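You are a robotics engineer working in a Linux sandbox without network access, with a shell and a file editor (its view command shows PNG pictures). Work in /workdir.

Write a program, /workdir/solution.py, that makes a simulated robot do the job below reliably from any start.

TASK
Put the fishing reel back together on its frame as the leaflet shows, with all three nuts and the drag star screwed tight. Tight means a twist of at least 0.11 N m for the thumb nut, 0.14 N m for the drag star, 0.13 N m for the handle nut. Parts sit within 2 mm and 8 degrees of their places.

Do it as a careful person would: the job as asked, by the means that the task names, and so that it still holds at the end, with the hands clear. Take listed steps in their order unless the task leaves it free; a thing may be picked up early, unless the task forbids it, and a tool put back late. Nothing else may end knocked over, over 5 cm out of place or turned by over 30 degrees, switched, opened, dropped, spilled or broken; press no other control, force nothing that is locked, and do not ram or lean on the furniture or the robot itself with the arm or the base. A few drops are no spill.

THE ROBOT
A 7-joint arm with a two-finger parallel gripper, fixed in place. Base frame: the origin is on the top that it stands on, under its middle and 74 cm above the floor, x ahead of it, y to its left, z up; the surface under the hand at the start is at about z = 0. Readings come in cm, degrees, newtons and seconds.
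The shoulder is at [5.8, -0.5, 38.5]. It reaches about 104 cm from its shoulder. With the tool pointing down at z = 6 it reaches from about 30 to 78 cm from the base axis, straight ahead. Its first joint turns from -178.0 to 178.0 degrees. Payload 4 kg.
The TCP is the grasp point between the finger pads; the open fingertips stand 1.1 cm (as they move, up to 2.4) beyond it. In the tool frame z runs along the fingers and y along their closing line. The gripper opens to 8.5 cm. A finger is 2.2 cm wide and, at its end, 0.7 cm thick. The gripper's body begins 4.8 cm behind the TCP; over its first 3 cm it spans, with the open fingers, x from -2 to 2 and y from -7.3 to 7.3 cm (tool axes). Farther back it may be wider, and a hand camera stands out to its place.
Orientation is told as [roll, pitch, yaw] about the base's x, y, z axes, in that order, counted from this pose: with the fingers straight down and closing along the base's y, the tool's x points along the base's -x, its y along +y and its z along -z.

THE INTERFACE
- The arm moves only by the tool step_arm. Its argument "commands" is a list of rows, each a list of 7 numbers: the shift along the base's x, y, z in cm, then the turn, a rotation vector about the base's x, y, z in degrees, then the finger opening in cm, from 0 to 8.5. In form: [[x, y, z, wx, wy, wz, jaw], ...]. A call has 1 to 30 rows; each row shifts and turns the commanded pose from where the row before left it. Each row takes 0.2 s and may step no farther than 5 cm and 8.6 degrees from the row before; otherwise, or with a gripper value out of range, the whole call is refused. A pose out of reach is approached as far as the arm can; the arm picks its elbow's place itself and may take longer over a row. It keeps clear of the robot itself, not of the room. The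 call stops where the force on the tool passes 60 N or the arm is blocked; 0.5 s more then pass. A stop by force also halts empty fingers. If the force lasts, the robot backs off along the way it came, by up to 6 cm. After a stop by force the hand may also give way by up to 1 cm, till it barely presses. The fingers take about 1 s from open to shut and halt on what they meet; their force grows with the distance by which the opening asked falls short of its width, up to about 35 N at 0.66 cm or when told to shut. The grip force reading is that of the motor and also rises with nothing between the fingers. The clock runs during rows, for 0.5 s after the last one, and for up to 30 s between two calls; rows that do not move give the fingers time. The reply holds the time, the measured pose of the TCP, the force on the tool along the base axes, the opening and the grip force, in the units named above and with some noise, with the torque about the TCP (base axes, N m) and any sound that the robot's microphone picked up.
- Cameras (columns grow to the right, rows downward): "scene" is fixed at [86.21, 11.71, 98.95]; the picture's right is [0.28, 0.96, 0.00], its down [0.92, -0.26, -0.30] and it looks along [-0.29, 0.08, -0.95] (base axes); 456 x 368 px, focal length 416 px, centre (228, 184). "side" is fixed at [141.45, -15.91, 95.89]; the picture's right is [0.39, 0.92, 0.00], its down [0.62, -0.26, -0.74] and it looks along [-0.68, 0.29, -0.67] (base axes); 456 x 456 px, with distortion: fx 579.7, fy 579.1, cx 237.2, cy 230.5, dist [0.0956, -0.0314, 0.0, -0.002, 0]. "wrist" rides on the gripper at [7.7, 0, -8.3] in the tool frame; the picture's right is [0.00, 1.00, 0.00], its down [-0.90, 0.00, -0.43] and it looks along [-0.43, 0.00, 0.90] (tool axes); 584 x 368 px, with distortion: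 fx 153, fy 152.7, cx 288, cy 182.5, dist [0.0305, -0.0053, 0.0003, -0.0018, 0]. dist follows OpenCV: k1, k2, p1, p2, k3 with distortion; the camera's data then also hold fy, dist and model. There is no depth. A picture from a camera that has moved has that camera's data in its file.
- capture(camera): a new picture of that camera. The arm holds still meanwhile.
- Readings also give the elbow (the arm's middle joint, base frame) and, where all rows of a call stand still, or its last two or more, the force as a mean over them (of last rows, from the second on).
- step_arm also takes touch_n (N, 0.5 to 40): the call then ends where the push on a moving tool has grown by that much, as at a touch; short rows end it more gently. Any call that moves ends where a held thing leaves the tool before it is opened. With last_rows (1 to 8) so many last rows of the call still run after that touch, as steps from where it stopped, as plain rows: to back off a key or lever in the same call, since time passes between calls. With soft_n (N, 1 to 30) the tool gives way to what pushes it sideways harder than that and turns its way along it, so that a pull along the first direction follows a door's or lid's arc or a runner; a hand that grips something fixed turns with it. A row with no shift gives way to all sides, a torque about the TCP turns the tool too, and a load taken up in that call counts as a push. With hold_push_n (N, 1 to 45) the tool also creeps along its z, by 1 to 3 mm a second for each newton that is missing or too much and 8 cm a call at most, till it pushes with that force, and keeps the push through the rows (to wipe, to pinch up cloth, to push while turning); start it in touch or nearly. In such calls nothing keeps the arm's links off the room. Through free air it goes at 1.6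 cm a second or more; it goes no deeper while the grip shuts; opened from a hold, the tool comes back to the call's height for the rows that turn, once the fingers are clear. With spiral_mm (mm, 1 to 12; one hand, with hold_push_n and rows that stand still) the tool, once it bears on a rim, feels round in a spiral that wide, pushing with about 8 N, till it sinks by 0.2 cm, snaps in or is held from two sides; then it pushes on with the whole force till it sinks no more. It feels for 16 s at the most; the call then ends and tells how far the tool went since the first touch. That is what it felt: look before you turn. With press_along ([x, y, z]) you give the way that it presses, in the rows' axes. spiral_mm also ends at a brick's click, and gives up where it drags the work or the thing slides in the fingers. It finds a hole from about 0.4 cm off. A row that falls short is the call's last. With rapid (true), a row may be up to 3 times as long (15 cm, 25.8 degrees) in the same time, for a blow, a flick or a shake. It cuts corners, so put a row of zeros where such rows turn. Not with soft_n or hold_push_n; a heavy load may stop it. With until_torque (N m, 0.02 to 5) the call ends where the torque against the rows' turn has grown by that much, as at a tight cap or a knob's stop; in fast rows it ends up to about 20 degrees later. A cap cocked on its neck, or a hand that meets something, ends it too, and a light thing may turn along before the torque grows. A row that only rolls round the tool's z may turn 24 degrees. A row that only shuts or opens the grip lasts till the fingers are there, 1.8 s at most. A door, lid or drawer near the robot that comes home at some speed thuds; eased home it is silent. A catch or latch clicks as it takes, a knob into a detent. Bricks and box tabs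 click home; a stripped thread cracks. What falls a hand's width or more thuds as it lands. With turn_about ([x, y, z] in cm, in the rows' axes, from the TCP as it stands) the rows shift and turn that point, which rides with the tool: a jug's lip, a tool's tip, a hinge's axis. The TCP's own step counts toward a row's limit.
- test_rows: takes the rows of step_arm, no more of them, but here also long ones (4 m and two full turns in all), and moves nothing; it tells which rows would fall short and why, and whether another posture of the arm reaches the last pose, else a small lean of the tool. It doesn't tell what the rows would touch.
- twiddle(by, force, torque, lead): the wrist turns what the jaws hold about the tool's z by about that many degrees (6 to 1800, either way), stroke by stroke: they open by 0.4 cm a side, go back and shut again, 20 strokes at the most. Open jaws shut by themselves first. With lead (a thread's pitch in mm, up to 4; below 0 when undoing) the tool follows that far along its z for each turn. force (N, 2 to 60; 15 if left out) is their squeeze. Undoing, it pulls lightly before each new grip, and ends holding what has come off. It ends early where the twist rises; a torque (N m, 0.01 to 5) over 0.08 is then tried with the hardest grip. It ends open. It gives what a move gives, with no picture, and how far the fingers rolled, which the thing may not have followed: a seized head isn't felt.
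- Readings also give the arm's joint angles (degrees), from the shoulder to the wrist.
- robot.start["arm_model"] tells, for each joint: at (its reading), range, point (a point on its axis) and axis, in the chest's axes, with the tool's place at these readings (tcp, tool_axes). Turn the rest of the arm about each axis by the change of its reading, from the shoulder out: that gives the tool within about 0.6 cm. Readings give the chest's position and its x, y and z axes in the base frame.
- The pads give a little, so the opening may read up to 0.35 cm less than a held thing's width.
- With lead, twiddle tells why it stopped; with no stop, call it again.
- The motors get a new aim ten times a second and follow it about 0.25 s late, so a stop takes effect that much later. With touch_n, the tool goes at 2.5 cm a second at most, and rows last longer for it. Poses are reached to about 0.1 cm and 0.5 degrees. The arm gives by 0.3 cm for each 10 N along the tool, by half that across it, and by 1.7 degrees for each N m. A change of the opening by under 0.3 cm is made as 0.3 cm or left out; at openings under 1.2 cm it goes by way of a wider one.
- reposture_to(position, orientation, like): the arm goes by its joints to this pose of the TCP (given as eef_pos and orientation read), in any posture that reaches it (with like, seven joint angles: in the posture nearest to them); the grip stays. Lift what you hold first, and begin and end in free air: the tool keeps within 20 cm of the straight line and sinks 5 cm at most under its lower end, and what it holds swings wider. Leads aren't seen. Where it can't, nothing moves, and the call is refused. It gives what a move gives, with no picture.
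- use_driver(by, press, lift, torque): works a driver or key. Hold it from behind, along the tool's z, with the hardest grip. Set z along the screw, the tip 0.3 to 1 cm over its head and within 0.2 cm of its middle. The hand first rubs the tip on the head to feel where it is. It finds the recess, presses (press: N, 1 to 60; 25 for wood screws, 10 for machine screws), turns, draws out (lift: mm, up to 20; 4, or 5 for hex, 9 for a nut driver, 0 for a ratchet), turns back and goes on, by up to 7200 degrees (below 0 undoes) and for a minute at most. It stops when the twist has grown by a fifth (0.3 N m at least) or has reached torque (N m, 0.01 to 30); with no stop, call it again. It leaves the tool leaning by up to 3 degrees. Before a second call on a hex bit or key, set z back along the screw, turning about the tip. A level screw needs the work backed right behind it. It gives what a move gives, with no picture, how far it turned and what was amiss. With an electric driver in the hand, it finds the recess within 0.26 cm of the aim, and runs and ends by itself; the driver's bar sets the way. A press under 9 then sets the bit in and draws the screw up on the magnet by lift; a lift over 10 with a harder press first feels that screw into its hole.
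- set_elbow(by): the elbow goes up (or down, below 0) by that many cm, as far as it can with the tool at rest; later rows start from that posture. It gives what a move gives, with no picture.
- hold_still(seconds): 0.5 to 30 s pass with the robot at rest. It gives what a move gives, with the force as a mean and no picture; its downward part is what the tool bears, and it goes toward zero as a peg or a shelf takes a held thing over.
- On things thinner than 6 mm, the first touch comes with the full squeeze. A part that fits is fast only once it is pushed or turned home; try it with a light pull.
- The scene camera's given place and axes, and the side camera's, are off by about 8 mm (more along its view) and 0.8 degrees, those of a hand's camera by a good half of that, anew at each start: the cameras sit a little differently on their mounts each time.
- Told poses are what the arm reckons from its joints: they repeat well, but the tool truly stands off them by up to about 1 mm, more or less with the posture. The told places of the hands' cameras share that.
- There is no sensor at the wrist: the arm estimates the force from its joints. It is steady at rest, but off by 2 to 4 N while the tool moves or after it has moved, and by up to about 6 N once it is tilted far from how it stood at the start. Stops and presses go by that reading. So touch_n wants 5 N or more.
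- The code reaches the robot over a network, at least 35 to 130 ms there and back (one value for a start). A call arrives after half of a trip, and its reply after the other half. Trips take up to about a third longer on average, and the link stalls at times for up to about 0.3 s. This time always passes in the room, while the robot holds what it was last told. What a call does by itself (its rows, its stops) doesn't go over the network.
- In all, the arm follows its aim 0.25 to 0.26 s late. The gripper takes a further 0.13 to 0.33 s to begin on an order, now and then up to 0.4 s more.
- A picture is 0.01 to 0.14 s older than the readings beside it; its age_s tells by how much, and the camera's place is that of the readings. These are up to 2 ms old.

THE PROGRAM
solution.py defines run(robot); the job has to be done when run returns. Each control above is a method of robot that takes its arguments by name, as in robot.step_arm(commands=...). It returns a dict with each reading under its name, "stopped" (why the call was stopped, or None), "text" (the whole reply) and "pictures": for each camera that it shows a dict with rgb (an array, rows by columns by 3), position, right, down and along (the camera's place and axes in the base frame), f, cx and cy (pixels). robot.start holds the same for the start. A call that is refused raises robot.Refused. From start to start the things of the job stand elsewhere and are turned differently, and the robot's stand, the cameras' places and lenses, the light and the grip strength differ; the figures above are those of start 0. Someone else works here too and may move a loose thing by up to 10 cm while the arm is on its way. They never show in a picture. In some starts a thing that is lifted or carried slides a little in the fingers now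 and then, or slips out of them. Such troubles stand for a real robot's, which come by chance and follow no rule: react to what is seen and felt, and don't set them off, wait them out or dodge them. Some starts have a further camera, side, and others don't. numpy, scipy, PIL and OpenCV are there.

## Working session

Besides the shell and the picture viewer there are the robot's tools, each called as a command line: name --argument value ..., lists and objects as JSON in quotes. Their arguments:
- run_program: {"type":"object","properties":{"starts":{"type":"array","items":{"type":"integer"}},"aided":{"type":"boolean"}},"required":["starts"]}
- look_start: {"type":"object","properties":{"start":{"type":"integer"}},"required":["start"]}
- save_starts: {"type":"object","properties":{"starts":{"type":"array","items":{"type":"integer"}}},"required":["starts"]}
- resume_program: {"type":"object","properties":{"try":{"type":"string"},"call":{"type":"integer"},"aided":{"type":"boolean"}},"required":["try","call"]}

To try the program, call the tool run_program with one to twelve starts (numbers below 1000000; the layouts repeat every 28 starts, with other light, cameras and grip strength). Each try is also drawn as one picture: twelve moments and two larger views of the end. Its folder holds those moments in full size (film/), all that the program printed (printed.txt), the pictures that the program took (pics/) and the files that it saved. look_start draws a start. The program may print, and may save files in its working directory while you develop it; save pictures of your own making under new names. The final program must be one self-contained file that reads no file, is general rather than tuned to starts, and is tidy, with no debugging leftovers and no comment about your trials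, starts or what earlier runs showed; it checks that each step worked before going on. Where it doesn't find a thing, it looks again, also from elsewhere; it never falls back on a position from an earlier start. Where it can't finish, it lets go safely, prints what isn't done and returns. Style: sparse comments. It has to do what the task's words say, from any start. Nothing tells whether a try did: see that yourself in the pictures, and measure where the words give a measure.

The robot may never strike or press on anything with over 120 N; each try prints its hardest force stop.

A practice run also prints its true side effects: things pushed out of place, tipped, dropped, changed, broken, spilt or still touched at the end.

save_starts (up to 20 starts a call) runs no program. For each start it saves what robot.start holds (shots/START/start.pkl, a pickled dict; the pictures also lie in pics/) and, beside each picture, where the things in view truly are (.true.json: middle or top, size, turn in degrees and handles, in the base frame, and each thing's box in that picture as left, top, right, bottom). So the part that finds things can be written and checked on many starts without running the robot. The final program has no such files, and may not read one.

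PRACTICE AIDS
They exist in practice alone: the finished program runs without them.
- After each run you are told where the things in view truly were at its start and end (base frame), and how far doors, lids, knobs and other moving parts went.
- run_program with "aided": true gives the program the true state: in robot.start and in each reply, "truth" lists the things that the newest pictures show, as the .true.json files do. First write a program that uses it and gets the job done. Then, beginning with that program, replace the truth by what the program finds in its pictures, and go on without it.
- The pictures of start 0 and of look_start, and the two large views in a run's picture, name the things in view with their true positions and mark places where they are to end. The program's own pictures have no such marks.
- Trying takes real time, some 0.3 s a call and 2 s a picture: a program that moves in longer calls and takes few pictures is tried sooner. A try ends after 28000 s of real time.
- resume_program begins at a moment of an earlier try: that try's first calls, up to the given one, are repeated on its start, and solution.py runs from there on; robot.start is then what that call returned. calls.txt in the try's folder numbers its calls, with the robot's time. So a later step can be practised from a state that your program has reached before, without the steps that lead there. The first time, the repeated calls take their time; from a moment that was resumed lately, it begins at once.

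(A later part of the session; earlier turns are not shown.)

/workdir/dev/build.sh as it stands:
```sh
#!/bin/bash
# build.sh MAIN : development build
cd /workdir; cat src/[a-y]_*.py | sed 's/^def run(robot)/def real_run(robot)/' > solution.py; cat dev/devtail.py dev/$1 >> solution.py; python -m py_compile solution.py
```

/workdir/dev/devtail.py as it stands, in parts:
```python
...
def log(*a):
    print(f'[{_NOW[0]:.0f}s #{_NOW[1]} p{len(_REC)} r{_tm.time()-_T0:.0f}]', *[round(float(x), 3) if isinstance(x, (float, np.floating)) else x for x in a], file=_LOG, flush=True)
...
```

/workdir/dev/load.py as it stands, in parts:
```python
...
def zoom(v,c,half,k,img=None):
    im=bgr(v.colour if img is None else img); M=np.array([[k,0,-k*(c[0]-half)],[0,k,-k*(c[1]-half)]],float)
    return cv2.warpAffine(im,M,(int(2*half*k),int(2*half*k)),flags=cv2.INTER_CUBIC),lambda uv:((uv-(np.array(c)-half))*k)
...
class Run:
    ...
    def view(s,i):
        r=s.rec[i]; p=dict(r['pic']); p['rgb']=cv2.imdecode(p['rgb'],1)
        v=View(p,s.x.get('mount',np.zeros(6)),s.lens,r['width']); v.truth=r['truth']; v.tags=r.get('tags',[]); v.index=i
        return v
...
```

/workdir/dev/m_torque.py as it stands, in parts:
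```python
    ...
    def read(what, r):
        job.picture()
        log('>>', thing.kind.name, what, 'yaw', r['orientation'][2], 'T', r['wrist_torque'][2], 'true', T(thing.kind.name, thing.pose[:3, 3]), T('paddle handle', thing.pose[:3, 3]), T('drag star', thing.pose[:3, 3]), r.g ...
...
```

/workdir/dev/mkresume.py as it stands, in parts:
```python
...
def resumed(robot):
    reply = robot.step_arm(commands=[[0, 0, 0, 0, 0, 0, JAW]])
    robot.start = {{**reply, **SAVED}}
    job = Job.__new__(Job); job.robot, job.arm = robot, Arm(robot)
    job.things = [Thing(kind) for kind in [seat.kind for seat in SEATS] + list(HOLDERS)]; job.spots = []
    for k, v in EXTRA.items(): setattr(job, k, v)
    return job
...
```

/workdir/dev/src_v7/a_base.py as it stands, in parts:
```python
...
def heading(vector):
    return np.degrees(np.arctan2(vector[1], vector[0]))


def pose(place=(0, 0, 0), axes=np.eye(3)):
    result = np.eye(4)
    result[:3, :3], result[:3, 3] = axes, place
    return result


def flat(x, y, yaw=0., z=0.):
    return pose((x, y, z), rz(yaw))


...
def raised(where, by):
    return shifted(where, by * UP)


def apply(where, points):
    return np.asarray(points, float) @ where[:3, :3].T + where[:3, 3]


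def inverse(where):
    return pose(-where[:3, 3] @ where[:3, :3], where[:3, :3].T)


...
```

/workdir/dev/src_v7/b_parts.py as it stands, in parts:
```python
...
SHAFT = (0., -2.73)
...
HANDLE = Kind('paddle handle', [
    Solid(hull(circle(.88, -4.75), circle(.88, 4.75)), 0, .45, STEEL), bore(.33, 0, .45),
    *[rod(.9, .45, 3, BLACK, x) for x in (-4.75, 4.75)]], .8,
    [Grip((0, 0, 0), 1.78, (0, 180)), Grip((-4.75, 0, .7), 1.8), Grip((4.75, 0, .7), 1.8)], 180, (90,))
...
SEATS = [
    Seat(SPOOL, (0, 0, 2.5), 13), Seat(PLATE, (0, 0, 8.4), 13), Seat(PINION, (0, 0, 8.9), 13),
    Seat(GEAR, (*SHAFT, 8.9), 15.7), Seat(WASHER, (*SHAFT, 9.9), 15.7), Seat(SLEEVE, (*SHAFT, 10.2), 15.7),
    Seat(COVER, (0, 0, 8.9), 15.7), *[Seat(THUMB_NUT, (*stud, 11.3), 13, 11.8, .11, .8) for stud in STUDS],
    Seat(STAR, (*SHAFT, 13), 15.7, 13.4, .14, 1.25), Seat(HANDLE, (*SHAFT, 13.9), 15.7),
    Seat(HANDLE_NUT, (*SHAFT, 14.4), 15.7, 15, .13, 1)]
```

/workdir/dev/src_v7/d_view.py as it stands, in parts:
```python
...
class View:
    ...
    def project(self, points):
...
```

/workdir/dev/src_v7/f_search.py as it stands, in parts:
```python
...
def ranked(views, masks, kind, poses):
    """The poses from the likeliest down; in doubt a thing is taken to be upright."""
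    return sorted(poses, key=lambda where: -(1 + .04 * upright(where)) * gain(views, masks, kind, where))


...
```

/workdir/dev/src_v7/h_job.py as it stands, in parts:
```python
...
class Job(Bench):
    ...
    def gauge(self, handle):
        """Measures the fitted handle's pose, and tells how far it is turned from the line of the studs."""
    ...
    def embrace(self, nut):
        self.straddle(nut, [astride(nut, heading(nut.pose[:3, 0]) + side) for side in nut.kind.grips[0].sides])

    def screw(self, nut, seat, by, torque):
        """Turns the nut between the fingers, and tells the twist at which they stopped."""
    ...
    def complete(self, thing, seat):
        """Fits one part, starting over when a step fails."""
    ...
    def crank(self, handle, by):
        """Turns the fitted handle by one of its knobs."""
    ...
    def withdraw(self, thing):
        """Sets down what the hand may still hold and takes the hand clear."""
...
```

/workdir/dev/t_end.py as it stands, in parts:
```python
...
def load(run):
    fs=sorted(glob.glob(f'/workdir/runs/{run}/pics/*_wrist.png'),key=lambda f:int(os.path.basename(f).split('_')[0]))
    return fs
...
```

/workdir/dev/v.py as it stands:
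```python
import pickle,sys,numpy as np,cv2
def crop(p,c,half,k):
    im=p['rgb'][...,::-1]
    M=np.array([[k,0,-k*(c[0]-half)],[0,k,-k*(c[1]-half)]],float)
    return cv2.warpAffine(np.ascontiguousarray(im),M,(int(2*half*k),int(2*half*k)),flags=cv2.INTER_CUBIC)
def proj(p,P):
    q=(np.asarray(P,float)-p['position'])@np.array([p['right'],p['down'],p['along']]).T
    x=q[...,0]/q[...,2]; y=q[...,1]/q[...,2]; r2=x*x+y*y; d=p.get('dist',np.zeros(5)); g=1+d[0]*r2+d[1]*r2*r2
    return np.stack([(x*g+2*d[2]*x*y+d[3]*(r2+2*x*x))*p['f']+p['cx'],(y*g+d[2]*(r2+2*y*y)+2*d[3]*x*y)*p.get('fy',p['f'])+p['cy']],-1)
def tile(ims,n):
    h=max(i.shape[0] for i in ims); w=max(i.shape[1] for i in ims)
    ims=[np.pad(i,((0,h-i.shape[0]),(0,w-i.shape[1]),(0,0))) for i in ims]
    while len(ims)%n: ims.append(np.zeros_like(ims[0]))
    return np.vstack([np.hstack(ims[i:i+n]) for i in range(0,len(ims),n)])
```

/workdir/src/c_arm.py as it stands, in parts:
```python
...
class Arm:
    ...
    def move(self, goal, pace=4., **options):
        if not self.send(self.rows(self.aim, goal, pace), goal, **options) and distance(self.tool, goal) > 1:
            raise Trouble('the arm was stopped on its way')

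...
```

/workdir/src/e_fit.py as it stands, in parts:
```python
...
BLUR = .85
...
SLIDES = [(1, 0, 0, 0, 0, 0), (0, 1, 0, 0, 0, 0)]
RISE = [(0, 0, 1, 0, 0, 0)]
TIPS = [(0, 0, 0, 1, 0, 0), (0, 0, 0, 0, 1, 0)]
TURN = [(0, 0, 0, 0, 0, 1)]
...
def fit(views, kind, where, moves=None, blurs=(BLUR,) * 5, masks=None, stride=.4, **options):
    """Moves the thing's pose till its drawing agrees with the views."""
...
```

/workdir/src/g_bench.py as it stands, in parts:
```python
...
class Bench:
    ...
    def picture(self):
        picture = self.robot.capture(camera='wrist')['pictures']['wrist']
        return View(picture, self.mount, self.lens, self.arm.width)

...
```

```bash
cd /workdir; n=$(grep -n 'DONE handle nut' runs/032_start234/log.txt | cut -d: -f1); sed -n "$((n-34)),$((n+75))p" runs/032_start234/log.txt | cut -c1-290
```

```text
[1395s #484 p79 r3256]    . step 1  p [52.16, -2.65, 17.67] o [0.2, 0.1, 0.1] F [0.1, -1.8, 1.2] w 3.12 g 0.1 q [27, 45, 48, 102, -41, 53, -140] 
[1396s #485 p79 r3257]    . step 1  p [52.24, -2.53, 17.75] o [0.1, 0.1, 0.2] F [-0.4, -2.4, -0.3] w 3.12 g 0.0 q [27, 45, 48, 102, -41, 53, -140] 
[1397s #486 p79 r3258]    . step 1  p [52.12, -2.6, 17.73] o [-0.2, -0.3, 0.2] F [0.1, -0.3, 0.9] w 3.12 g 0.0 q [27, 44, 48, 103, -42, 52, -140] 
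[1398s #487 p79 r3259]    . step 1  p [52.1, -2.6, 17.58] o [0.1, 0.1, 0.2] F [0.2, -2.2, 0.0] w 3.12 g 0.0 q [27, 45, 48, 103, -42, 52, -140] 
[1456s #488 p79 r3463]    . twid 0 {'by': 720, 'torque': 0.20800000000000002, 'lead': 1} p [52.05, -2.59, 17.5] o [0.5, 0.0, 0.4] F [-0.2, -2.0, 0.6] w 3.12 g 0.1 q [26, 44, 48, 103, -42, 52, -139] ['mean force: [-0.32, -2.03, 0.53]', 'fingers rolled: 720.0', 'strokes: 5']
[1456s #488 p79 r3463] twiddled handle nut 14.6 720.0 0.0
[1457s #489 p79 r3464]    . step 1  p [52.19, -2.56, 17.5] o [0.1, 0.3, 0.4] F [-0.1, -0.5, -1.6] w 3.12 g 0.1 q [27, 45, 48, 102, -41, 53, -140] 
[1458s #490 p79 r3465]    . step 1  p [52.21, -2.56, 17.5] o [-0.2, -0.1, 0.4] F [-1.1, -0.7, -1.5] w 3.12 g 0.1 q [27, 45, 48, 103, -41, 52, -140] 
[1458s #491 p79 r3465]    . step 1  p [52.13, -2.63, 17.48] o [-0.2, -0.1, 0.4] F [1.2, -0.5, -0.6] w 3.12 g 0.0 q [27, 45, 48, 103, -41, 52, -140] 
[1459s #492 p79 r3466]    . step 1  p [52.17, -2.54, 17.55] o [0.3, 0.0, 0.4] F [0.7, -2.3, -0.4] w 3.12 g 0.0 q [26, 44, 48, 102, -42, 52, -139] 
[1518s #493 p79 r3666]    . twid 0 {'by': 720, 'torque': 0.20800000000000002, 'lead': 1} p [52.12, -2.57, 17.34] o [0.0, -0.6, 0.4] F [0.2, -1.8, -0.4] w 3.12 g 0.1 q [27, 44, 48, 103, -42, 51, -139] ['mean force: [0.35, -1.92, -0.37]', 'fingers rolled: 720.0', 'strokes: 5']
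[1518s #493 p79 r3666] twiddled handle nut 14.4 720.0 0.0
[1519s #494 p79 r3668]    . step 1  p [52.15, -2.57, 17.33] o [-0.1, 0.1, 0.4] F [-0.5, -2.2, -0.1] w 3.12 g 0.0 q [27, 45, 48, 103, -42, 52, -140] 
[1540s #495 p79 r3740]    . twid 0 {'by': 720, 'torque': 0.20800000000000002, 'lead': 1} p [52.13, -2.59, 17.32] o [-0.2, -0.1, 168.4] F [-0.5, -2.4, 1.3] w 3.12 g 0.1 q [-2, 37, 3, 102, -3, 41, -6] ['mean force: [-0.51, -2.29, 1.25]', 'fingers rolled: 2.0', 'strokes: 2', 'stopped: the twi
[1540s #495 p79 r3740] twiddled handle nut 14.4 2.0 0.208
[1540s #496 p79 r3741]    . step 1  p [52.13, -2.59, 17.32] o [-0.2, -0.1, 168.4] F [-0.5, -2.3, 1.2] w 3.12 g 0.2 q [-2, 37, 3, 102, -3, 41, -6] 
[1541s #497 p79 r3742]    . step 1  p [52.24, -2.65, 17.34] o [-0.2, -0.1, 168.4] F [0.3, -1.2, 1.8] w 3.12 g 0.0 q [-2, 37, 3, 101, -3, 42, -6] 
[1542s #498 p79 r3742]    . step 1  p [52.2, -2.53, 17.31] o [0.5, 0.2, 168.4] F [0.2, -3.1, 0.7] w 3.12 g 0.0 q [-1, 37, 3, 102, -2, 41, -6] 
[1543s #499 p79 r3743]    . step 1  p [52.12, -2.56, 17.25] o [-0.1, -0.1, 168.5] F [-2.5, -2.8, 2.0] w 3.12 g 0.0 q [-2, 37, 3, 102, -3, 41, -6] 
[1556s #500 p79 r3802]    . twid 0 {'by': 40, 'torque': 0.325, 'lead': 1} p [52.12, -2.59, 17.27] o [-0.1, -0.1, 148.9] F [1.3, -1.2, 0.2] w 3.12 g 0.0 q [2, 37, 8, 102, -8, 41, -21] ['mean force: [1.22, -1.19, 0.2]', 'fingers rolled: 1.0', 'strokes: 2', 'stopped: the twist at the wrist ro
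[1556s #500 p79 r3802] twiddled handle nut 14.4 1.0 0.325
[1556s #501 p79 r3803]    . step 1  p [52.11, -2.59, 17.27] o [-0.1, -0.1, 148.9] F [1.1, -1.2, 0.2] w 3.12 g 0.2 q [2, 37, 8, 102, -8, 41, -21] 
[1557s #502 p79 r3804]    . step 1  p [52.28, -2.6, 17.41] o [-0.2, -0.1, 148.9] F [-0.8, -0.7, 0.6] w 3.12 g 0.0 q [2, 37, 8, 102, -8, 42, -21] 
[1558s #503 p79 r3804]    . step 1  p [52.12, -2.63, 17.27] o [0.4, 0.4, 148.9] F [0.1, -3.3, 0.6] w 3.12 g 0.1 q [3, 37, 9, 102, -7, 41, -22] 
[1559s #504 p79 r3805]    . step 1  p [52.21, -2.49, 17.27] o [-0.1, -0.1, 148.9] F [-1.7, -2.4, 1.5] w 3.12 g 0.2 q [2, 37, 8, 102, -8, 42, -21] 
[1571s #505 p79 r3860]    . twid 0 {'by': 40, 'torque': 0.325, 'lead': 1} p [52.13, -2.64, 17.27] o [0.0, -0.1, 142.2] F [1.1, -1.8, 1.7] w 3.12 g 0.1 q [3, 38, 10, 102, -9, 42, -26] ['mean force: [1.18, -1.73, 1.72]', 'fingers rolled: 1.0', 'strokes: 2', 'stopped: the twist at the wrist r
[1571s #505 p79 r3860] twiddled handle nut 14.4 1.0 0.325
[1572s #506 p79 r3861]    . step 1  p [52.19, -2.55, 17.28] o [-0.1, -0.1, 142.2] F [1.0, -1.9, 1.6] w 3.12 g 0.1 q [3, 38, 10, 102, -9, 42, -26] 
[1572s #507 p79 r3862]    . step 1  p [52.14, -2.62, 17.37] o [0.0, -0.1, 142.2] F [0.1, -1.2, 0.7] w 3.12 g 0.1 q [3, 37, 10, 102, -9, 42, -26] 
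[1573s #508 p79 r3863]    . step 1  p [52.19, -2.53, 17.24] o [0.0, -0.2, 142.2] F [0.0, -1.3, 0.7] w 3.12 g 0.0 q [3, 38, 10, 102, -9, 42, -26] 
[1574s #509 p79 r3864]    . step 1  p [52.13, -2.59, 17.37] o [-0.1, 0.4, 142.2] F [0.3, -1.0, 0.5] w 3.12 g 0.0 q [4, 37, 10, 102, -9, 41, -26] 
[1586s #510 p79 r3908]    . twid 0 {'by': 40, 'torque': 0.325, 'lead': 1} p [52.23, -2.73, 17.3] o [0.0, 0.4, 136.2] F [0.4, -2.5, 0.4] w 3.12 g 0.0 q [5, 37, 12, 102, -11, 41, -31] ['mean force: [0.49, -2.45, 0.43]', 'fingers rolled: 2.0', 'strokes: 2', 'stopped: the twist at the wrist ro
[1586s #510 p79 r3908] twiddled handle nut 14.4 2.0 0.325
[1587s #511 p79 r3909]    . step 4  p [52.2, -2.69, 21.33] o [0.0, 0.4, 136.2] F [0.3, -1.2, -0.7] w 3.12 g 0.1 q [6, 33, 13, 100, -9, 47, -32] 
[1587s #511 p79 r3909] DONE handle nut
[1590s #512 p79 r3911]    . repo 0  p [44.45, -2.18, 20.61] o [0.0, 0.0, 176.7] F [1.1, -2.1, -0.8] w 3.12 g 0.1 q [-2, 27, 2, 115, -1, 39, 1] 
[1591s #514 p80 r3914]    . repo 0  p [43.91, -11.22, 20.56] o [-0.2, 0.0, 176.6] F [-0.7, -2.0, 0.6] w 3.12 g 0.0 q [-17, 28, 0, 113, 0, 40, 14] 
[1594s #516 p81 r3917]    . repo 0  p [45.01, 6.85, 20.58] o [0.1, 0.0, 176.7] F [-0.6, -3.3, 1.5] w 3.12 g 0.2 q [10, 28, 0, 113, 0, 40, -13] 
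[1594s #517 p82 r3920] HANDLE [ 0.04 -0.05 -0.16] -11.087 3
[1597s #518 p82 r3922]    . step 1  p [45.01, 6.81, 20.59] o [0.0, 0.0, 176.7] F [-0.7, -3.2, 1.5] w 3.12 g 0.0 q [10, 28, 0, 113, 0, 40, -13] ['mean force: [-0.68, -3.19, 1.52]']
[1598s #519 p82 r3923]    . step 1  p [45.02, 6.88, 23.67] o [0.0, 0.1, 176.7] F [0.9, -1.8, -1.0] w 3.12 g 0.0 q [10, 24, 0, 111, 0, 45, -13] 
[1600s #520 p82 r3925]    . repo 0  p [52.16, -2.63, 21.76] o [-0.1, -0.2, 180.0] F [-0.3, 0.5, 0.1] w 3.12 g 0.0 q [-4, 33, 0, 99, 0, 48, 3] 
[1600s #521 p82 r3926]    . step 1  p [52.19, -2.59, 19.83] o [0.1, 0.0, 180.0] F [0.1, -0.6, 2.8] w 3.12 g 0.0 q [-3, 35, 0, 100, 0, 45, 3] 
[1602s #522 p82 r3928]    . step 3 {'touch_n': 8.0} p [52.2, -2.56, 17.35] o [0.0, 0.0, 180.0] F [-1.9, -0.9, -0.6] w 3.12 g 0.1 q [-3, 37, 0, 101, 0, 41, 3] 
[1603s #523 p82 r3929]    . step 1  p [52.18, -2.56, 17.31] o [0.0, 0.0, 180.0] F [-2.2, -0.9, -0.5] w 3.12 g 0.0 q [-3, 37, 0, 101, 0, 41, 3] 
[1637s #524 p82 r4061]    . twid 0 {'by': -240, 'torque': 0.52, 'lead': -1} p [52.11, -2.58, 17.37] o [-0.4, -0.1, -120.5] F [0.1, -1.3, 0.9] w 3.09 g 0.1 q [-15, 39, -17, 101, 15, 43, 49] ['mean force: [0.05, -1.37, 0.89]', 'fingers rolled: -240.0', 'strokes: 4']
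[1637s #524 p82 r4061] twiddled handle nut 14.467 -240.0 0.0
[1638s #525 p82 r4063]    . step 1  p [52.09, -2.57, 20.44] o [-0.3, 0.0, -120.6] F [0.9, -1.3, 0.2] w 3.09 g 0.0 q [-15, 36, -18, 99, 14, 47, 50] 
[1639s #526 p82 r4064]    . step 1  p [52.06, -2.56, 23.4] o [-0.3, 0.0, -120.5] F [-0.4, -1.5, 1.0] w 3.09 g 0.2 q [-16, 33, -19, 97, 13, 52, 51] 
[1644s #527 p82 r4070]    . repo 0  p [45.85, 1.6, 20.6] o [0.0, -0.1, 147.0] F [0.4, -0.6, 1.9] w 3.09 g 0.0 q [2, 28, 1, 112, -1, 40, -34] 
[1646s #529 p83 r4072]    . repo 0  p [40.88, -5.92, 20.55] o [-0.2, -0.1, 146.9] F [0.4, -1.8, 0.7] w 3.09 g 0.0 q [-9, 24, 1, 120, -1, 36, -22] 
[1648s #531 p84 r4075]    . repo 0  p [50.75, 9.18, 20.52] o [0.1, -0.1, 147.0] F [-0.6, -2.0, 2.2] w 3.09 g 0.2 q [12, 34, 1, 101, -1, 46, -44] 
[1648s #532 p85 r4077] HANDLE [-0.09 -0.02 -0.06] 77.941 3
[1651s #533 p85 r4080]    . step 1  p [50.75, 9.13, 20.66] o [0.0, -0.1, 147.0] F [-1.0, -0.1, 1.6] w 2.76 g 0.1 q [12, 34, 1, 101, -1, 46, -43] ['mean force: [-0.92, -0.46, 1.61]']
[1652s #534 p85 r4080]    . step 1  p [50.71, 9.14, 23.67] o [-0.1, 0.0, 147.0] F [-1.7, -0.8, -0.5] w 2.76 g 0.0 q [12, 31, 2, 99, -1, 50, -43] 
[1653s #535 p85 r4082]    . repo 0  p [49.57, 1.29, 21.53] o [-0.1, -0.3, 122.9] F [-0.2, 0.7, -0.3] w 2.76 g 0.1 q [2, 30, 1, 104, -1, 45, -58] 
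[1654s #536 p85 r4083]    . step 1  p [49.51, 1.26, 19.54] o [0.0, -0.2, 123.0] F [0.9, -0.5, 1.2] w 2.76 g 0.1 q [2, 32, 1, 106, -1, 42, -57] 
[1655s #537 p85 r4084]    . step 1  p [49.58, 1.36, 19.57] o [-0.2, 0.3, 123.0] F [0.3, -1.9, 1.2] w 2.76 g 0.0 q [3, 32, 1, 106, -1, 41, -58] 
[1656s #538 p85 r4085]    . step 1  p [49.51, 1.32, 19.46] o [0.0, -0.2, 123.0] F [-0.3, -2.7, 1.2] w 2.76 g 0.0 q [2, 33, 1, 106, -1, 42, -57] 
[1657s #539 p85 r4086]    . step 1  p [49.55, 1.29, 19.59] o [0.0, -0.2, 123.0] F [-1.3, -1.3, 1.0] w 2.76 g 0.1 q [2, 32, 1, 106, -1, 42, -57] 
[1658s #540 p85 r4088]    . step 3 {'touch_n': 8.0} p [49.49, 1.36, 17.07] o [0.4, 0.0, 123.0] F [-0.5, -1.4, 2.7] w 2.76 g 0.1 q [3, 35, 1, 107, -1, 38, -58] 
[1660s #541 p85 r4095]    . step 1  p [49.49, 1.37, 17.1] o [0.4, 0.0, 123.0] F [-0.8, -1.3, 3.3] w 1.83 g 36.7 q [3, 35, 2, 107, -1, 38, -58] ['mean force: [-0.65, -1.44, 3.05]']
[1661s #542 p85 r4102]    . step 2 {'touch_n': 8.0} p [50.03, 1.69, 17.11] o [0.4, 0.0, 115.2] F [-4.1, -2.0, 0.8] w 1.83 g 36.4 q [5, 36, 4, 106, -3, 39, -64] 
[1662s #543 p85 r4111]    . step 2 {'touch_n': 8.0} p [50.64, 1.91, 17.09] o [0.4, 0.0, 107.5] F [-4.8, -1.2, 0.7] w 1.83 g 37.0 q [6, 36, 6, 104, -5, 40, -70] 
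[1663s #544 p85 r4119]    . step 2 {'touch_n': 8.0} p [51.29, 2.07, 17.11] o [0.4, 0.2, 99.4] F [-4.2, -0.9, 0.2] w 1.83 g 37.2 q [8, 37, 8, 103, -7, 41, -77] 
[1664s #545 p85 r4125]    . step 2 {'touch_n': 8.0} p [51.93, 2.15, 17.1] o [0.4, 0.3, 91.6] F [-2.7, -3.0, 0.0] w 1.83 g 36.5 q [10, 38, 11, 102, -10, 42, -83] 
[1665s #546 p85 r4133]    . step 2 {'touch_n': 8.0} p [52.54, 2.11, 17.08] o [0.4, 0.2, 83.8] F [-1.8, -1.6, 1.0] w 1.83 g 36.6 q [11, 38, 13, 101, -12, 43, -88] 
[1666s #547 p85 r4141]    . step 2 {'touch_n': 8.0} p [53.18, 2.02, 17.09] o [0.4, 0.2, 76.2] F [-3.2, -1.0, 0.5] w 1.83 g 36.7 q [12, 39, 15, 99, -14, 44, -94] 
[1667s #548 p85 r4149]    . step 2 {'touch_n': 8.0} p [53.79, 1.81, 17.1] o [0.4, 0.2, 68.2] F [-6.1, -0.7, 1.4] w 1.83 g 36.8 q [13, 40, 17, 98, -16, 45, -100] 
[1668s #549 p85 r4157]    . step 2 {'touch_n': 8.0} p [54.38, 1.55, 17.1] o [0.4, 0.3, 60.4] F [-4.5, 0.2, 1.1] w 1.83 g 37.3 q [14, 41, 20, 97, -18, 46, -106] 
[1669s #550 p85 r4166]    . step 2 {'touch_n': 8.0} p [54.92, 1.2, 17.1] o [0.4, 0.3, 52.6] F [-3.9, 1.3, 1.1] w 1.83 g 36.7 q [15, 42, 22, 96, -20, 47, -112] 
[1670s #551 p85 r4173]    . step 2 {'touch_n': 8.0} p [55.39, 0.78, 17.07] o [0.4, 0.3, 44.9] F [-3.4, -0.3, 1.5] w 1.83 g 36.7 q [16, 42, 24, 95, -22, 48, -118] 
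[1671s #552 p85 r4179]    . step 1  p [55.48, 0.74, 17.09] o [-0.1, 0.2, 44.9] F [-0.4, -0.3, 0.1] w 2.85 g 0.1 q [16, 42, 24, 95, -21, 47, -118] ['mean force: [-1.33, -0.43, 0.45]']
[1672s #553 p85 r4181]    . step 1  p [55.47, 0.77, 17.13] o [0.2, 0.2, 44.9] F [-1.0, -0.3, 1.6] w 3.15 g 0.1 q [16, 42, 24, 95, -22, 48, -118] ['mean force: [-1.05, -0.47, 1.08]']
[1673s #554 p85 r4182]    . step 1  p [55.5, 0.72, 20.15] o [0.1, 0.2, 44.9] F [-0.2, -1.0, -0.2] w 3.15 g 0.1 q [16, 39, 24, 94, -19, 52, -120] 
[1674s #555 p85 r4184]    . step 1  p [55.44, 0.74, 23.15] o [0.2, 0.2, 44.9] F [0.9, -1.6, -0.3] w 3.15 g 0.0 q [16, 37, 25, 92, -18, 56, -121] 
[1676s #556 p85 r4186]    . repo 0  p [52.18, -2.57, 21.91] o [-0.2, -0.2, 45.0] F [-0.5, -1.9, 1.3] w 3.15 g 0.1 q [-4, 33, -1, 99, 0, 48, -132] 
[1677s #557 p85 r4187]    . step 1  p [52.16, -2.56, 19.84] o [0.0, 0.0, 45.1] F [0.9, -1.8, 1.7] w 3.15 g 0.0 q [-4, 35, 0, 100, 0, 45, -132] 
[1678s #558 p85 r4189]    . step 3 {'touch_n': 8.0} p [52.19, -2.58, 17.39] o [0.0, 0.0, 45.0] F [-1.0, -1.5, 1.4] w 3.15 g 0.0 q [-3, 37, 0, 101, 0, 41, -132] 
[1679s #559 p85 r4189]    . step 1  p [52.19, -2.57, 17.38] o [0.0, 0.0, 45.0] F [-1.1, -1.6, 1.3] w 3.15 g 0.0 q [-3, 37, 0, 101, 0, 41, -132] 
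[1708s #560 p85 r4311]    . twid 0 {'by': 720, 'torque': 0.20800000000000002, 'lead': 1} p [52.08, -2.54, 17.34] o [0.1, -0.2, 103.5] F [-1.1, -1.6, -0.3] w 3.03 g 0.0 q [-7, 38, -5, 101, 4, 42, -77] ['mean force: [-1.05, -1.53, -0.27]', 'fingers rolled: 172.0', 'strokes: 3', 'stopped: the
[1708s #560 p85 r4311] twiddled handle nut 14.419 172.0 0.208
[1709s #561 p85 r4312]    . step 1  p [52.15, -2.62, 17.33] o [0.1, -0.2, 103.5] F [-0.5, -1.6, -0.1] w 3.03 g 0.1 q [-7, 38, -5, 101, 4, 42, -77] 
[1710s #562 p85 r4313]    . step 1  p [52.12, -2.62, 17.31] o [-0.2, 0.2, 103.5] F [-1.0, -0.6, 0.4] w 3.03 g 0.1 q [-6, 37, -5, 102, 5, 41, -77] 
[1710s #563 p85 r4314]    . step 1  p [52.22, -2.52, 17.35] o [0.1, -0.2, 103.5] F [0.9, -1.5, 0.7] w 3.03 g 0.0 q [-7, 38, -5, 101, 4, 42, -77] 
[1711s #564 p85 r4315]    . step 1  p [52.14, -2.62, 17.32] o [-0.2, 0.2, 103.5] F [0.2, -1.6, 0.9] w 3.03 g 0.1 q [-6, 37, -5, 102, 5, 41, -77] 
[1723s #565 p85 r4368]    . twid 0 {'by': 40, 'torque': 0.325, 'lead': 1} p [52.08, -2.64, 17.32] o [-0.1, 0.2, 96.4] F [0.7, -1.4, 1.8] w 3.12 g 0.0 q [-5, 37, -2, 102, 2, 41, -82] ['mean force: [0.62, -1.43, 1.87]', 'fingers rolled: 1.0', 'strokes: 2', 'stopped: the twist at the wrist ro
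[1723s #565 p85 r4368] twiddled handle nut 14.419 1.0 0.325
[1724s #566 p85 r4369]    . step 1  p [52.15, -2.54, 17.33] o [-0.1, 0.2, 96.4] F [-0.3, -1.8, 1.1] w 3.12 g 0.1 q [-5, 37, -2, 102, 2, 41, -82] 
[1725s #567 p85 r4370]    . step 1  p [52.17, -2.53, 17.34] o [0.3, -0.2, 96.4] F [-0.2, -1.7, 0.7] w 3.12 g 0.1 q [-5, 38, -2, 101, 2, 42, -82] 
[1726s #568 p85 r4371]    . step 1  p [52.19, -2.71, 17.33] o [-0.1, 0.2, 96.4] F [-0.2, -1.9, 0.0] w 3.12 g 0.0 q [-5, 37, -2, 101, 2, 41, -82] 
[1726s #569 p85 r4372]    . step 1  p [52.16, -2.56, 17.31] o [0.0, 0.2, 96.4] F [0.3, -1.4, -0.7] w 3.12 g 0.0 q [-5, 37, -2, 102, 2, 41, -82] 
[1738s #570 p85 r4422]    . twid 0 {'by': 40, 'torque': 0.325, 'lead': 1} p [52.07, -2.58, 17.32] o [-0.1, -0.2, 91.2] F [0.3, -1.4, 0.8] w 3.12 g 0.1 q [-4, 37, 0, 102, 0, 41, -85] ['mean force: [0.37, -1.39, 0.79]', 'fingers rolled: 1.0', 'strokes: 2', 'stopped: the twist at the wrist ro
[1738s #570 p85 r4422] twiddled handle nut 14.418 1.0 0.325
[1739s #571 p85 r4422]    . step 1  p [52.16, -2.64, 17.33] o [-0.1, -0.2, 91.2] F [0.5, -1.0, 0.5] w 3.12 g 0.2 q [-4, 37, 0, 102, 0, 41, -85] 
[1740s #572 p85 r4423]    . step 1  p [52.23, -2.53, 17.31] o [0.2, 0.2, 91.2] F [-0.8, -1.1, 1.7] w 3.12 g 0.1 q [-3, 38, 0, 101, 0, 42, -86] 
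[1741s #573 p85 r4424]    . step 1  p [52.07, -2.58, 17.42] o [-0.1, -0.2, 91.2] F [1.3, -1.5, -0.8] w 3.12 g 0.0 q [-4, 37, 0, 102, 0, 41, -85] 
[1741s #574 p85 r4425]    . step 1  p [52.22, -2.66, 17.24] o [0.2, 0.2, 91.3] F [1.0, -1.2, 1.6] w 3.12 g 0.1 q [-3, 38, 0, 101, 0, 41, -86] 
[1754s #575 p85 r4475]    . twid 0 {'by': 40, 'torque': 0.325, 'lead': 1} p [52.09, -2.67, 17.23] o [0.3, 0.2, 88.3] F [0.5, -2.2, -0.5] w 3.12 g 0.0 q [-2, 38, 1, 101, -1, 41, -88] ['mean force: [0.53, -2.17, -0.53]', 'fingers rolled: 1.0', 'strokes: 2', 'stopped: the twist at the wrist r
[1754s #575 p85 r4475] twiddled handle nut 14.418 1.0 0.325
[1755s #576 p85 r4478]    . step 4  p [52.04, -2.64, 21.28] o [0.2, 0.2, 88.3] F [1.1, -1.1, -1.7] w 3.12 g 0.1 q [-2, 33, 2, 99, -1, 47, -88] 
[1760s #577 p85 r4484]    . repo 0  p [44.44, -2.23, 20.62] o [0.0, 0.1, 176.8] F [-0.2, -1.2, 0.9] w 3.12 g 0.1 q [-4, 27, 0, 115, 0, 38, 0] 
[1762s #579 p86 r4487]    . repo 0  p [43.92, -11.24, 20.6] o [-0.1, 0.1, 176.7] F [0.1, -0.5, -0.5] w 3.12 g 0.0 q [-17, 28, 0, 113, 0, 40, 14] 
[1764s #581 p87 r4491]    . repo 0  p [44.92, 6.78, 20.6] o [0.1, 0.1, 176.7] F [-0.6, -2.3, -1.5] w 3.12 g 0.1 q [10, 28, 0, 113, 0, 39, -13] 
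[1764s #582 p88 r4494] HANDLE [ 0.04 -0.04 -0.15] -10.694 3
[1768s #583 p88 r4496]    . step 1  p [44.93, 6.75, 20.6] o [0.0, 0.1, 176.7] F [-0.4, -2.2, -1.5] w 3.12 g 0.1 q [10, 28, 0, 113, 0, 39, -13] ['mean force: [-0.46, -2.25, -1.51]']
[1769s #584 p88 r4496]    . step 1  p [44.96, 6.76, 23.64] o [0.0, 0.2, 176.7] F [0.4, -1.4, 0.1] w 3.12 g 0.0 q [10, 24, 0, 111, 0, 45, -13] 
[1770s #585 p88 r4499]    . repo 0  p [52.22, -2.62, 21.79] o [-0.1, -0.2, 179.9] F [0.5, -0.1, 0.0] w 3.12 g 0.0 q [-4, 33, 0, 99, 0, 48, 3] 
[1771s #586 p88 r4500]    . step 1  p [52.13, -2.61, 19.86] o [0.0, -0.2, 180.0] F [0.2, -1.7, 0.7] w 3.12 g 0.1 q [-4, 35, 0, 100, 0, 45, 3] 
[1772s #587 p88 r4501]    . step 1  p [52.17, -2.53, 19.77] o [0.0, -0.1, 180.0] F [-0.3, -2.9, 0.3] w 3.12 g 0.2 q [-3, 35, 0, 100, 0, 45, 3] 
```

```bash
cd /workdir; export OMP_NUM_THREADS=1; rm -f pics/m.png; cat > dev/t_234.py <<'E'
exec(open('/workdir/dev/load.py').read())
R=Run('032_start234'); fr=R.x['frame']; ims=[]
for i in (72,73,74,79,80,81,82,83,84):
    v=R.view(i); im,f=zoom(v,v.project(apply(fr,(0,-2.7,15))),70,2.6); ims.append(im)
cv2.imwrite('pics/m.png',tile(ims,3))
for idx in ((69,70,71),(72,73,74),(79,80,81),(82,83,84),(85,86,87),(115,116,117)):
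    vs=[R.view(i) for i in idx]
    gs=[fit(vs[:1],HANDLE,fr@flat(*SHAFT,t,13.9),TURN) for t in range(-90,90,15)]
    g=ranked(vs,[v.clear for v in vs],HANDLE,gs)[0]
    w=fit(vs,HANDLE,g,SLIDES+RISE+TURN+TIPS,(1.2,1)+(BLUR,)*8); l=inverse(fr)@w
    print(idx,l[:3,3]-(*SHAFT,13.9),'up',l[:3,2],round(heading(l[:3,0]),1))
E
python dev/t_234.py; ls runs/032_start234 runs/032_start234/film; grep -B3 -A25 'foot paddle' runs/032_start234/log.txt | cut -c1-250
```

```text
(69, 70, 71) [-0.075  0.119 -0.177] up [ 0.008 -0.009  1.   ] -0.6
(72, 73, 74) [-0.012 -0.082 -0.161] up [0.011 0.004 1.   ] 0.1
(79, 80, 81) [ 0.043 -0.056 -0.166] up [0.01  0.006 1.   ] -11.1
(82, 83, 84) [-0.105 -0.007 -0.051] up [-0.002 -0.007  1.   ] 78.1
(85, 86, 87) [ 0.038 -0.04  -0.151] up [ 0.012 -0.001  1.   ] -10.7
(115, 116, 117) [ 0.055 -0.051 -0.164] up [0.012 0.009 1.   ] -9.1
runs/032_start234:
calls.txt
film
film.png
log.txt
pics
printed.txt
rec.pkl
solution.py

runs/032_start234/film:
00_0s.png
01_64s.png
02_128s.png
03_213s.png
04_302s.png
05_478s.png
06_771s.png
07_1220s.png
08_1518s.png
09_1914s.png
10_2233s.png
11_2623s.png
[1237s #404 p69 r2792]    . step 1  p [52.21, -2.6, 19.23] o [-0.1, -0.3, -135.1] F [-0.7, -1.2, 1.1] w 1.77 g 37.3 q [-3, 36, 1, 100, 0, 44, 49] 
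[1238s #405 p69 r2793]    . step 1  p [52.15, -2.66, 19.33] o [-0.1, -0.3, -135.1] F [-0.5, -1.2, 0.5] w 1.77 g 36.6 q [-3, 35, 1, 100, 0, 45, 49] 
[1240s #406 p69 r2799]    . step 9 {'touch_n': 8.0} p [52.19, -2.66, 18.05] o [-0.1, -0.3, -135.1] F [-0.7, -1.5, 2.1] w 1.77 g 36.2 q [-3, 37, 1, 101, 0, 43, 49] ["stopped in row 6: the force on the tool changed by as much as was asked; the commande
[1240s #406 p69 r2799] foot paddle handle 1.74
[1248s #407 p69 r2848]    . step 3 {'hold_push_n': 10, 'spiral_mm': 4, 'press_along': [0, 0, -1]} p [51.93, -2.56, 16.37] o [1.2, 0.3, -135.9] F [-1.0, -2.4, 1.5] w 1.77 g 37.8 q [-2, 38, 1, 104, 0, 38, 47] ['mean force: [-3.13, -1.18, 7.05]', 'the t
[1249s #408 p69 r2855]    . step 2 {'touch_n': 8.0} p [51.92, -2.58, 16.37] o [1.2, 0.2, -135.8] F [-1.8, -2.8, 1.5] w 1.77 g 36.5 q [-2, 38, 1, 104, 0, 38, 47] ["stopped in row 2: the force on the tool changed by as much as was asked; the commanded 
[1249s #408 p69 r2855] SPIRAL paddle handle 0.06 0.267
[1250s #409 p69 r2860]    . step 1  p [51.91, -2.58, 16.36] o [1.2, 0.2, -135.8] F [-1.3, -3.0, 1.1] w 2.67 g 0.0 q [-2, 38, 1, 104, 0, 38, 47] ['mean force: [-1.38, -3.0, 1.23]']
[1251s #410 p69 r2861]    . step 1  p [51.92, -2.58, 17.35] o [1.2, 0.2, -135.8] F [-1.2, -2.6, 0.8] w 2.67 g 0.1 q [-2, 36, 1, 103, 0, 39, 47] 
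[1252s #411 p69 r2862]    . step 2  p [51.9, -2.57, 23.43] o [1.3, 0.3, -135.8] F [0.0, -2.4, 0.8] w 2.67 g 0.0 q [-2, 30, 1, 100, 0, 49, 47] 
[1256s #412 p69 r2865]    . repo 0  p [44.45, -2.17, 20.64] o [0.0, 0.0, 176.7] F [0.4, -2.6, 3.6] w 2.67 g 0.0 q [-3, 27, 1, 115, -1, 39, 1] 
[1257s #414 p70 r2868]    . repo 0  p [43.97, -11.14, 20.57] o [-0.1, 0.0, 176.7] F [0.1, -0.2, 0.6] w 2.67 g 0.0 q [-16, 28, 1, 113, -1, 40, 14] 
[1260s #416 p71 r2871]    . repo 0  p [44.96, 6.88, 20.57] o [0.0, 0.0, 176.8] F [0.2, -2.5, 1.6] w 2.67 g 0.0 q [11, 28, 1, 113, -1, 40, -12] 
[1260s #417 p72 r2875] HANDLE [-0.07  0.1  -0.18] -0.69 3
[1266s #418 p72 r2881]    . repo 0  p [52.22, -2.7, 20.89] o [-0.2, -0.1, -135.2] F [-0.7, -0.1, 1.0] w 2.67 g 0.0 q [-4, 34, -1, 99, 1, 47, 48] 
[1267s #419 p72 r2882]    . step 1  p [52.2, -2.6, 20.35] o [-0.2, -0.1, -135.2] F [-2.0, -1.3, 1.1] w 2.67 g 0.1 q [-4, 34, -1, 100, 1, 46, 48] 
[1269s #420 p72 r2884]    . step 4 {'touch_n': 8.0} p [52.16, -2.62, 16.39] o [-0.2, -0.1, -135.2] F [1.4, -3.7, 2.3] w 2.67 g 0.0 q [-4, 38, -1, 102, 1, 40, 48] 
[1270s #421 p72 r2889]    . step 1  p [52.17, -2.59, 16.37] o [-0.2, -0.1, -135.2] F [-0.5, -2.1, 2.2] w 1.77 g 37.4 q [-4, 38, -1, 102, 1, 40, 48] ['mean force: [0.26, -2.87, 2.26]']
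[1271s #422 p72 r2893]    . step 1  p [52.19, -2.58, 16.37] o [-0.3, -0.1, -135.2] F [-1.9, -0.8, 2.6] w 1.77 g 36.7 q [-4, 39, -1, 101, 1, 40, 48] 
[1272s #423 p72 r2898]    . step 1  p [52.24, -2.58, 16.37] o [-0.3, -0.2, -135.1] F [-3.7, 2.2, 2.0] w 1.77 g 36.4 q [-4, 39, -1, 101, 1, 40, 48] 
[1273s #424 p72 r2903]    . step 1  p [52.24, -2.58, 16.37] o [-0.3, -0.2, -135.1] F [-3.7, 2.1, 2.0] w 1.77 g 36.7 q [-4, 39, -1, 101, 1, 40, 48] 
[1274s #425 p72 r2907]    . step 1  p [52.23, -2.56, 16.38] o [0.0, -0.3, -134.9] F [-5.9, 3.3, 1.6] w 1.77 g 36.7 q [-4, 38, -1, 102, 1, 40, 47] 
[1275s #426 p72 r2912]    . step 1  p [52.23, -2.57, 16.37] o [-0.1, -0.3, -134.9] F [-0.6, -1.2, 1.6] w 2.67 g 0.1 q [-4, 39, -1, 101, 1, 40, 47] ['mean force: [-0.84, -0.87, 1.61]']
[1276s #427 p72 r2913]    . step 1  p [52.5, -2.85, 17.58] o [0.3, 0.3, -134.9] F [-0.9, -1.8, 0.6] w 2.67 g 0.0 q [-4, 37, -1, 101, 1, 41, 48] 
[1277s #428 p72 r2915]    . step 2  p [52.55, -2.81, 23.57] o [0.4, 0.3, -134.9] F [0.9, -1.2, 0.3] w 2.67 g 0.0 q [-4, 32, -1, 98, 1, 50, 48] 
[1281s #429 p72 r2918]    . repo 0  p [44.49, -2.12, 20.58] o [-0.1, 0.1, 176.7] F [1.9, -2.2, 0.0] w 2.67 g 0.0 q [-3, 27, 1, 115, 0, 39, 0] 
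[1282s #431 p73 r2921]    . repo 0  p [43.98, -11.11, 20.59] o [-0.2, 0.0, 176.6] F [0.2, 0.1, 0.4] w 2.67 g 0.1 q [-16, 28, 1, 113, -1, 40, 14] 
[1285s #433 p74 r2925]    . repo 0  p [45.01, 6.85, 20.56] o [0.0, 0.1, 176.7] F [0.5, -3.4, 0.4] w 2.67 g 0.1 q [10, 28, 1, 113, 0, 40, -13] 
[1285s #434 p75 r2928] HANDLE [-0.01 -0.08 -0.18] 0.182 3
```

View /workdir/pics/m.png

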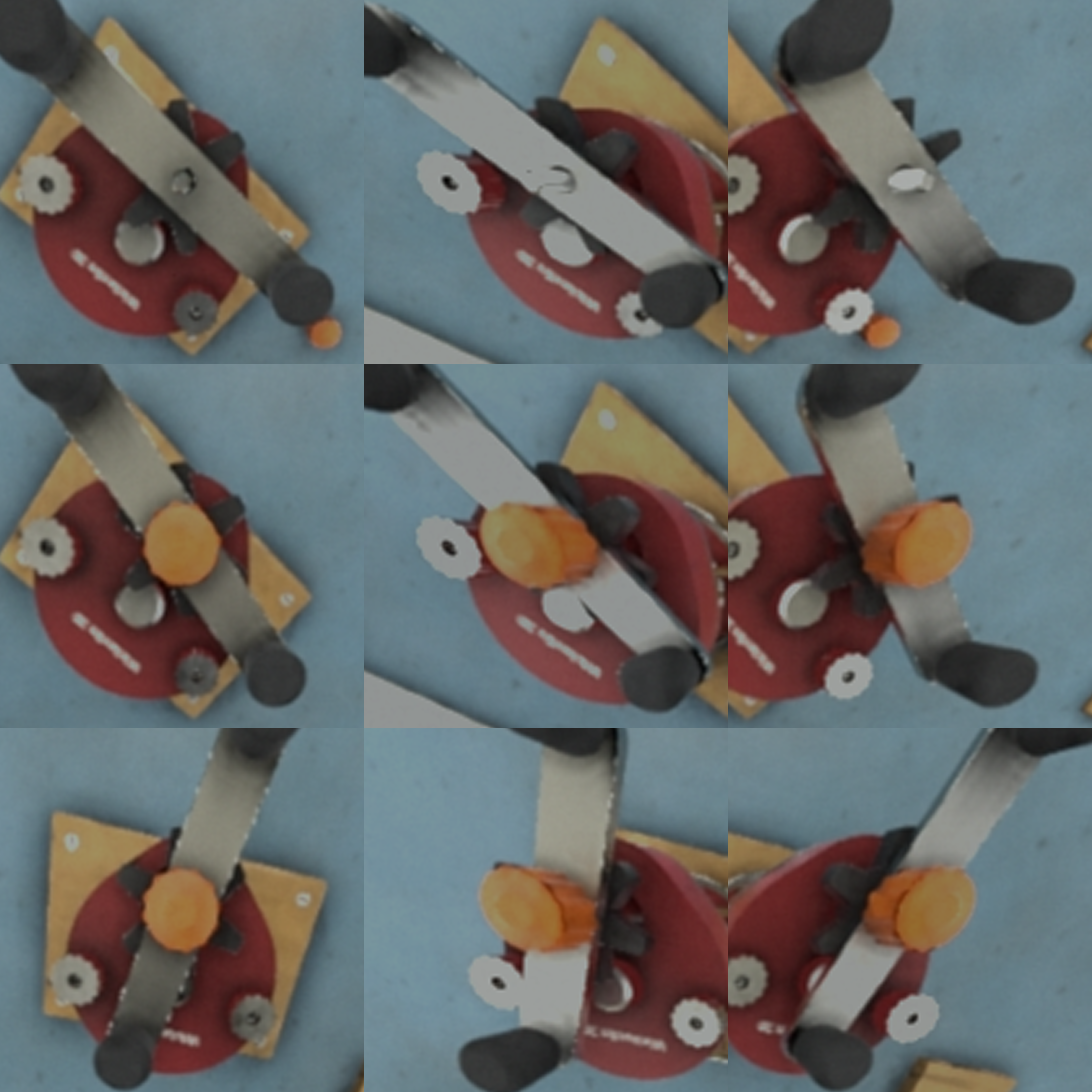

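```bash
cd /workdir; cat dev/mkresume.py; sed -n '505,520p' runs/032_start234/calls.txt; grep -h "fingers rolled: 172" runs/032_start234/log.txt | head -1 | cut -c150-900; ls runs | grep -v _start | head; ls -d runs/*resum* 2>/dev/null | head
```

```text
import pickle,sys,base64,numpy as np
d=pickle.load(open(f'/workdir/runs/{sys.argv[1]}/rec.pkl','rb'))
def plain(v): return v.tolist() if isinstance(v,np.ndarray) else v
s={k:v for k,v in d['start'].items() if k in ('arm_model','chest position')}
x={k:plain(v) for k,v in d['extra'].items() if k in('lens','mount','frame','leaflet')}
print(f'''
SAVED = {s!r}
EXTRA = {{k: np.array(v) for k, v in {x!r}.items()}}
def resumed(robot):
    reply = robot.step_arm(commands=[[0, 0, 0, 0, 0, 0, JAW]])
    robot.start = {{**reply, **SAVED}}
    job = Job.__new__(Job); job.robot, job.arm = robot, Arm(robot)
    job.things = [Thing(kind) for kind in [seat.kind for seat in SEATS] + list(HOLDERS)]; job.spots = []
    for k, v in EXTRA.items(): setattr(job, k, v)
    return job
''')
505 1570.8 s twiddle
506 1571.6 s step_arm
507 1572.4 s step_arm
508 1573.2 s step_arm
509 1574.0 s step_arm
510 1585.7 s twiddle
511 1587.1 s step_arm
512 1589.7 s reposture_to
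513 1589.8 s capture
514 1591.4 s reposture_to
515 1591.5 s capture
516 1593.8 s reposture_to
517 1593.9 s capture
518 1597.0 s step_arm
519 1597.8 s step_arm
520 1599.5 s reposture_to
-0.3] w 3.03 g 0.0 q [-7, 38, -5, 101, 4, 42, -77] ['mean force: [-1.05, -1.53, -0.27]', 'fingers rolled: 172.0', 'strokes: 3', 'stopped: the twist at the wrist rose to the torque asked for']
```

```bash
cd /workdir; export OMP_NUM_THREADS=1; python dev/mkresume.py 032_start234 > dev/m_drag.py; cat >> dev/m_drag.py <<'E'
JAW = 3.1
def T(name):
    t = [t for t in _TRUTH if t['name'] == name]
    return (np.round(t[0]['centre'], 2), round(t[0]['yaw'], 1), t[0].get('tilt')) if t else None
def dev_main(robot):
    job = resumed(robot)
    for thing, seat in zip(job.things, SEATS):
        thing.pose, thing.fitted = job.frame @ pose(seat.place), True
    handle, nut = job.things[10:12]; seat = SEATS[-1]
    def show(what):
        job.picture(); log('>>', what, 'handle', T('paddle handle'), 'nut', T('handle nut'), 'star', T('drag star'), 'frame', heading(job.frame[:3, 0]))
    job.gauge(handle); show('begin')
    job.embrace(nut); job.screw(nut, seat, -240, 4 * seat.tight); show('slack')
    job.crank(handle, -job.gauge(handle)); show('cranked'); job.gauge(handle); show('cranked, gauged')
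    job.embrace(nut); show('embraced')
    for k in range(9):
        job.screw(nut, seat, 30, 1.6 * seat.tight); show(f'step {k}')
    for k in range(3):
        job.screw(nut, seat, 40, 2.5 * seat.tight); show(f'nip {k}')
    job.arm.move(raised(job.arm.aim, 4), 1.); e = job.gauge(handle); show('tight')
    job.embrace(nut); job.screw(nut, seat, -240, 4 * seat.tight); show('slack')
    job.crank(handle, -job.gauge(handle) + 10); show('cranked to +10')
    job.complete(nut, seat); job.gauge(handle); show('tight')
    job.withdraw(nut)
E
dev/build.sh m_drag.py
```

```text
(no output)
```

resume_program --try "032_start234" --call 517 --aided true

```text
start 234: the program ran to its end; ended at 2058 s after 204 calls; force stops 0; side effects: none; picture: runs/033_start234/film.png
truly, at the start (base frame, cm): line spool middle [61.5, -9.0, 4.1], turned -152.0 degrees; bridge plate middle [16.8, -22.3, 3.7], turned -128.0 degrees; pinion middle [44.8, -20.1, 0.7], turned -19.0 degrees; main gear middle [52.3, -13.5, 0.5], turned 49.0 degrees; drag washer middle [40.2, -30.3, 1.7], turned 68.0 degrees; drag sleeve middle [39.1, -2.5, 1.4], turned 1.0 degrees; side cover middle [61.4, 9.4, 1.9], turned -49.0 degrees; paddle handle middle [67.6, 20.9, 1.6], turned 84.0 degrees; thumb nut middle [58.2, 24.4, 0.8], turned 32.0 degrees; thumb nut middle [74.8, 33.3, 0.8], turned 124.0 degrees; drag star middle [77.6, 0.4, 0.5], turned -61.0 degrees; handle nut middle [41.5, -12.0, 0.9], turned 91.0 degrees; leaflet middle [34.6, 24.8, 13.3], turned 53.0 degrees
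truly, at the end (base frame, cm): line spool middle [50.2, -0.7, 6.6], turned -106.0 degrees; bridge plate middle [50.5, -0.9, 12.1], turned 44.0 degrees; pinion middle [50.2, -0.7, 9.6], turned -5.0 degrees; main gear middle [52.1, -2.6, 9.4], turned 32.0 degrees; drag washer middle [52.2, -2.5, 10.1], turned 90.0 degrees; drag sleeve middle [52.1, -2.5, 11.6], turned 10.0 degrees; side cover middle [50.4, -1.0, 10.7], turned 44.0 degrees; paddle handle middle [52.2, -2.6, 15.5], turned 35.0 degrees; thumb nut middle [47.3, -2.8, 12.0], turned -39.0 degrees; thumb nut middle [52.3, 2.2, 12.0], turned 102.0 degrees; drag star middle [52.1, -2.6, 13.5], turned -60.0 degrees; handle nut middle [52.1, -2.6, 15.3], turned 55.0 degrees; leaflet middle [34.6, 24.8, 13.3], turned 53.0 degrees; spool block middle [31.1, -8.5, 0.7], turned 45.0 degrees
```

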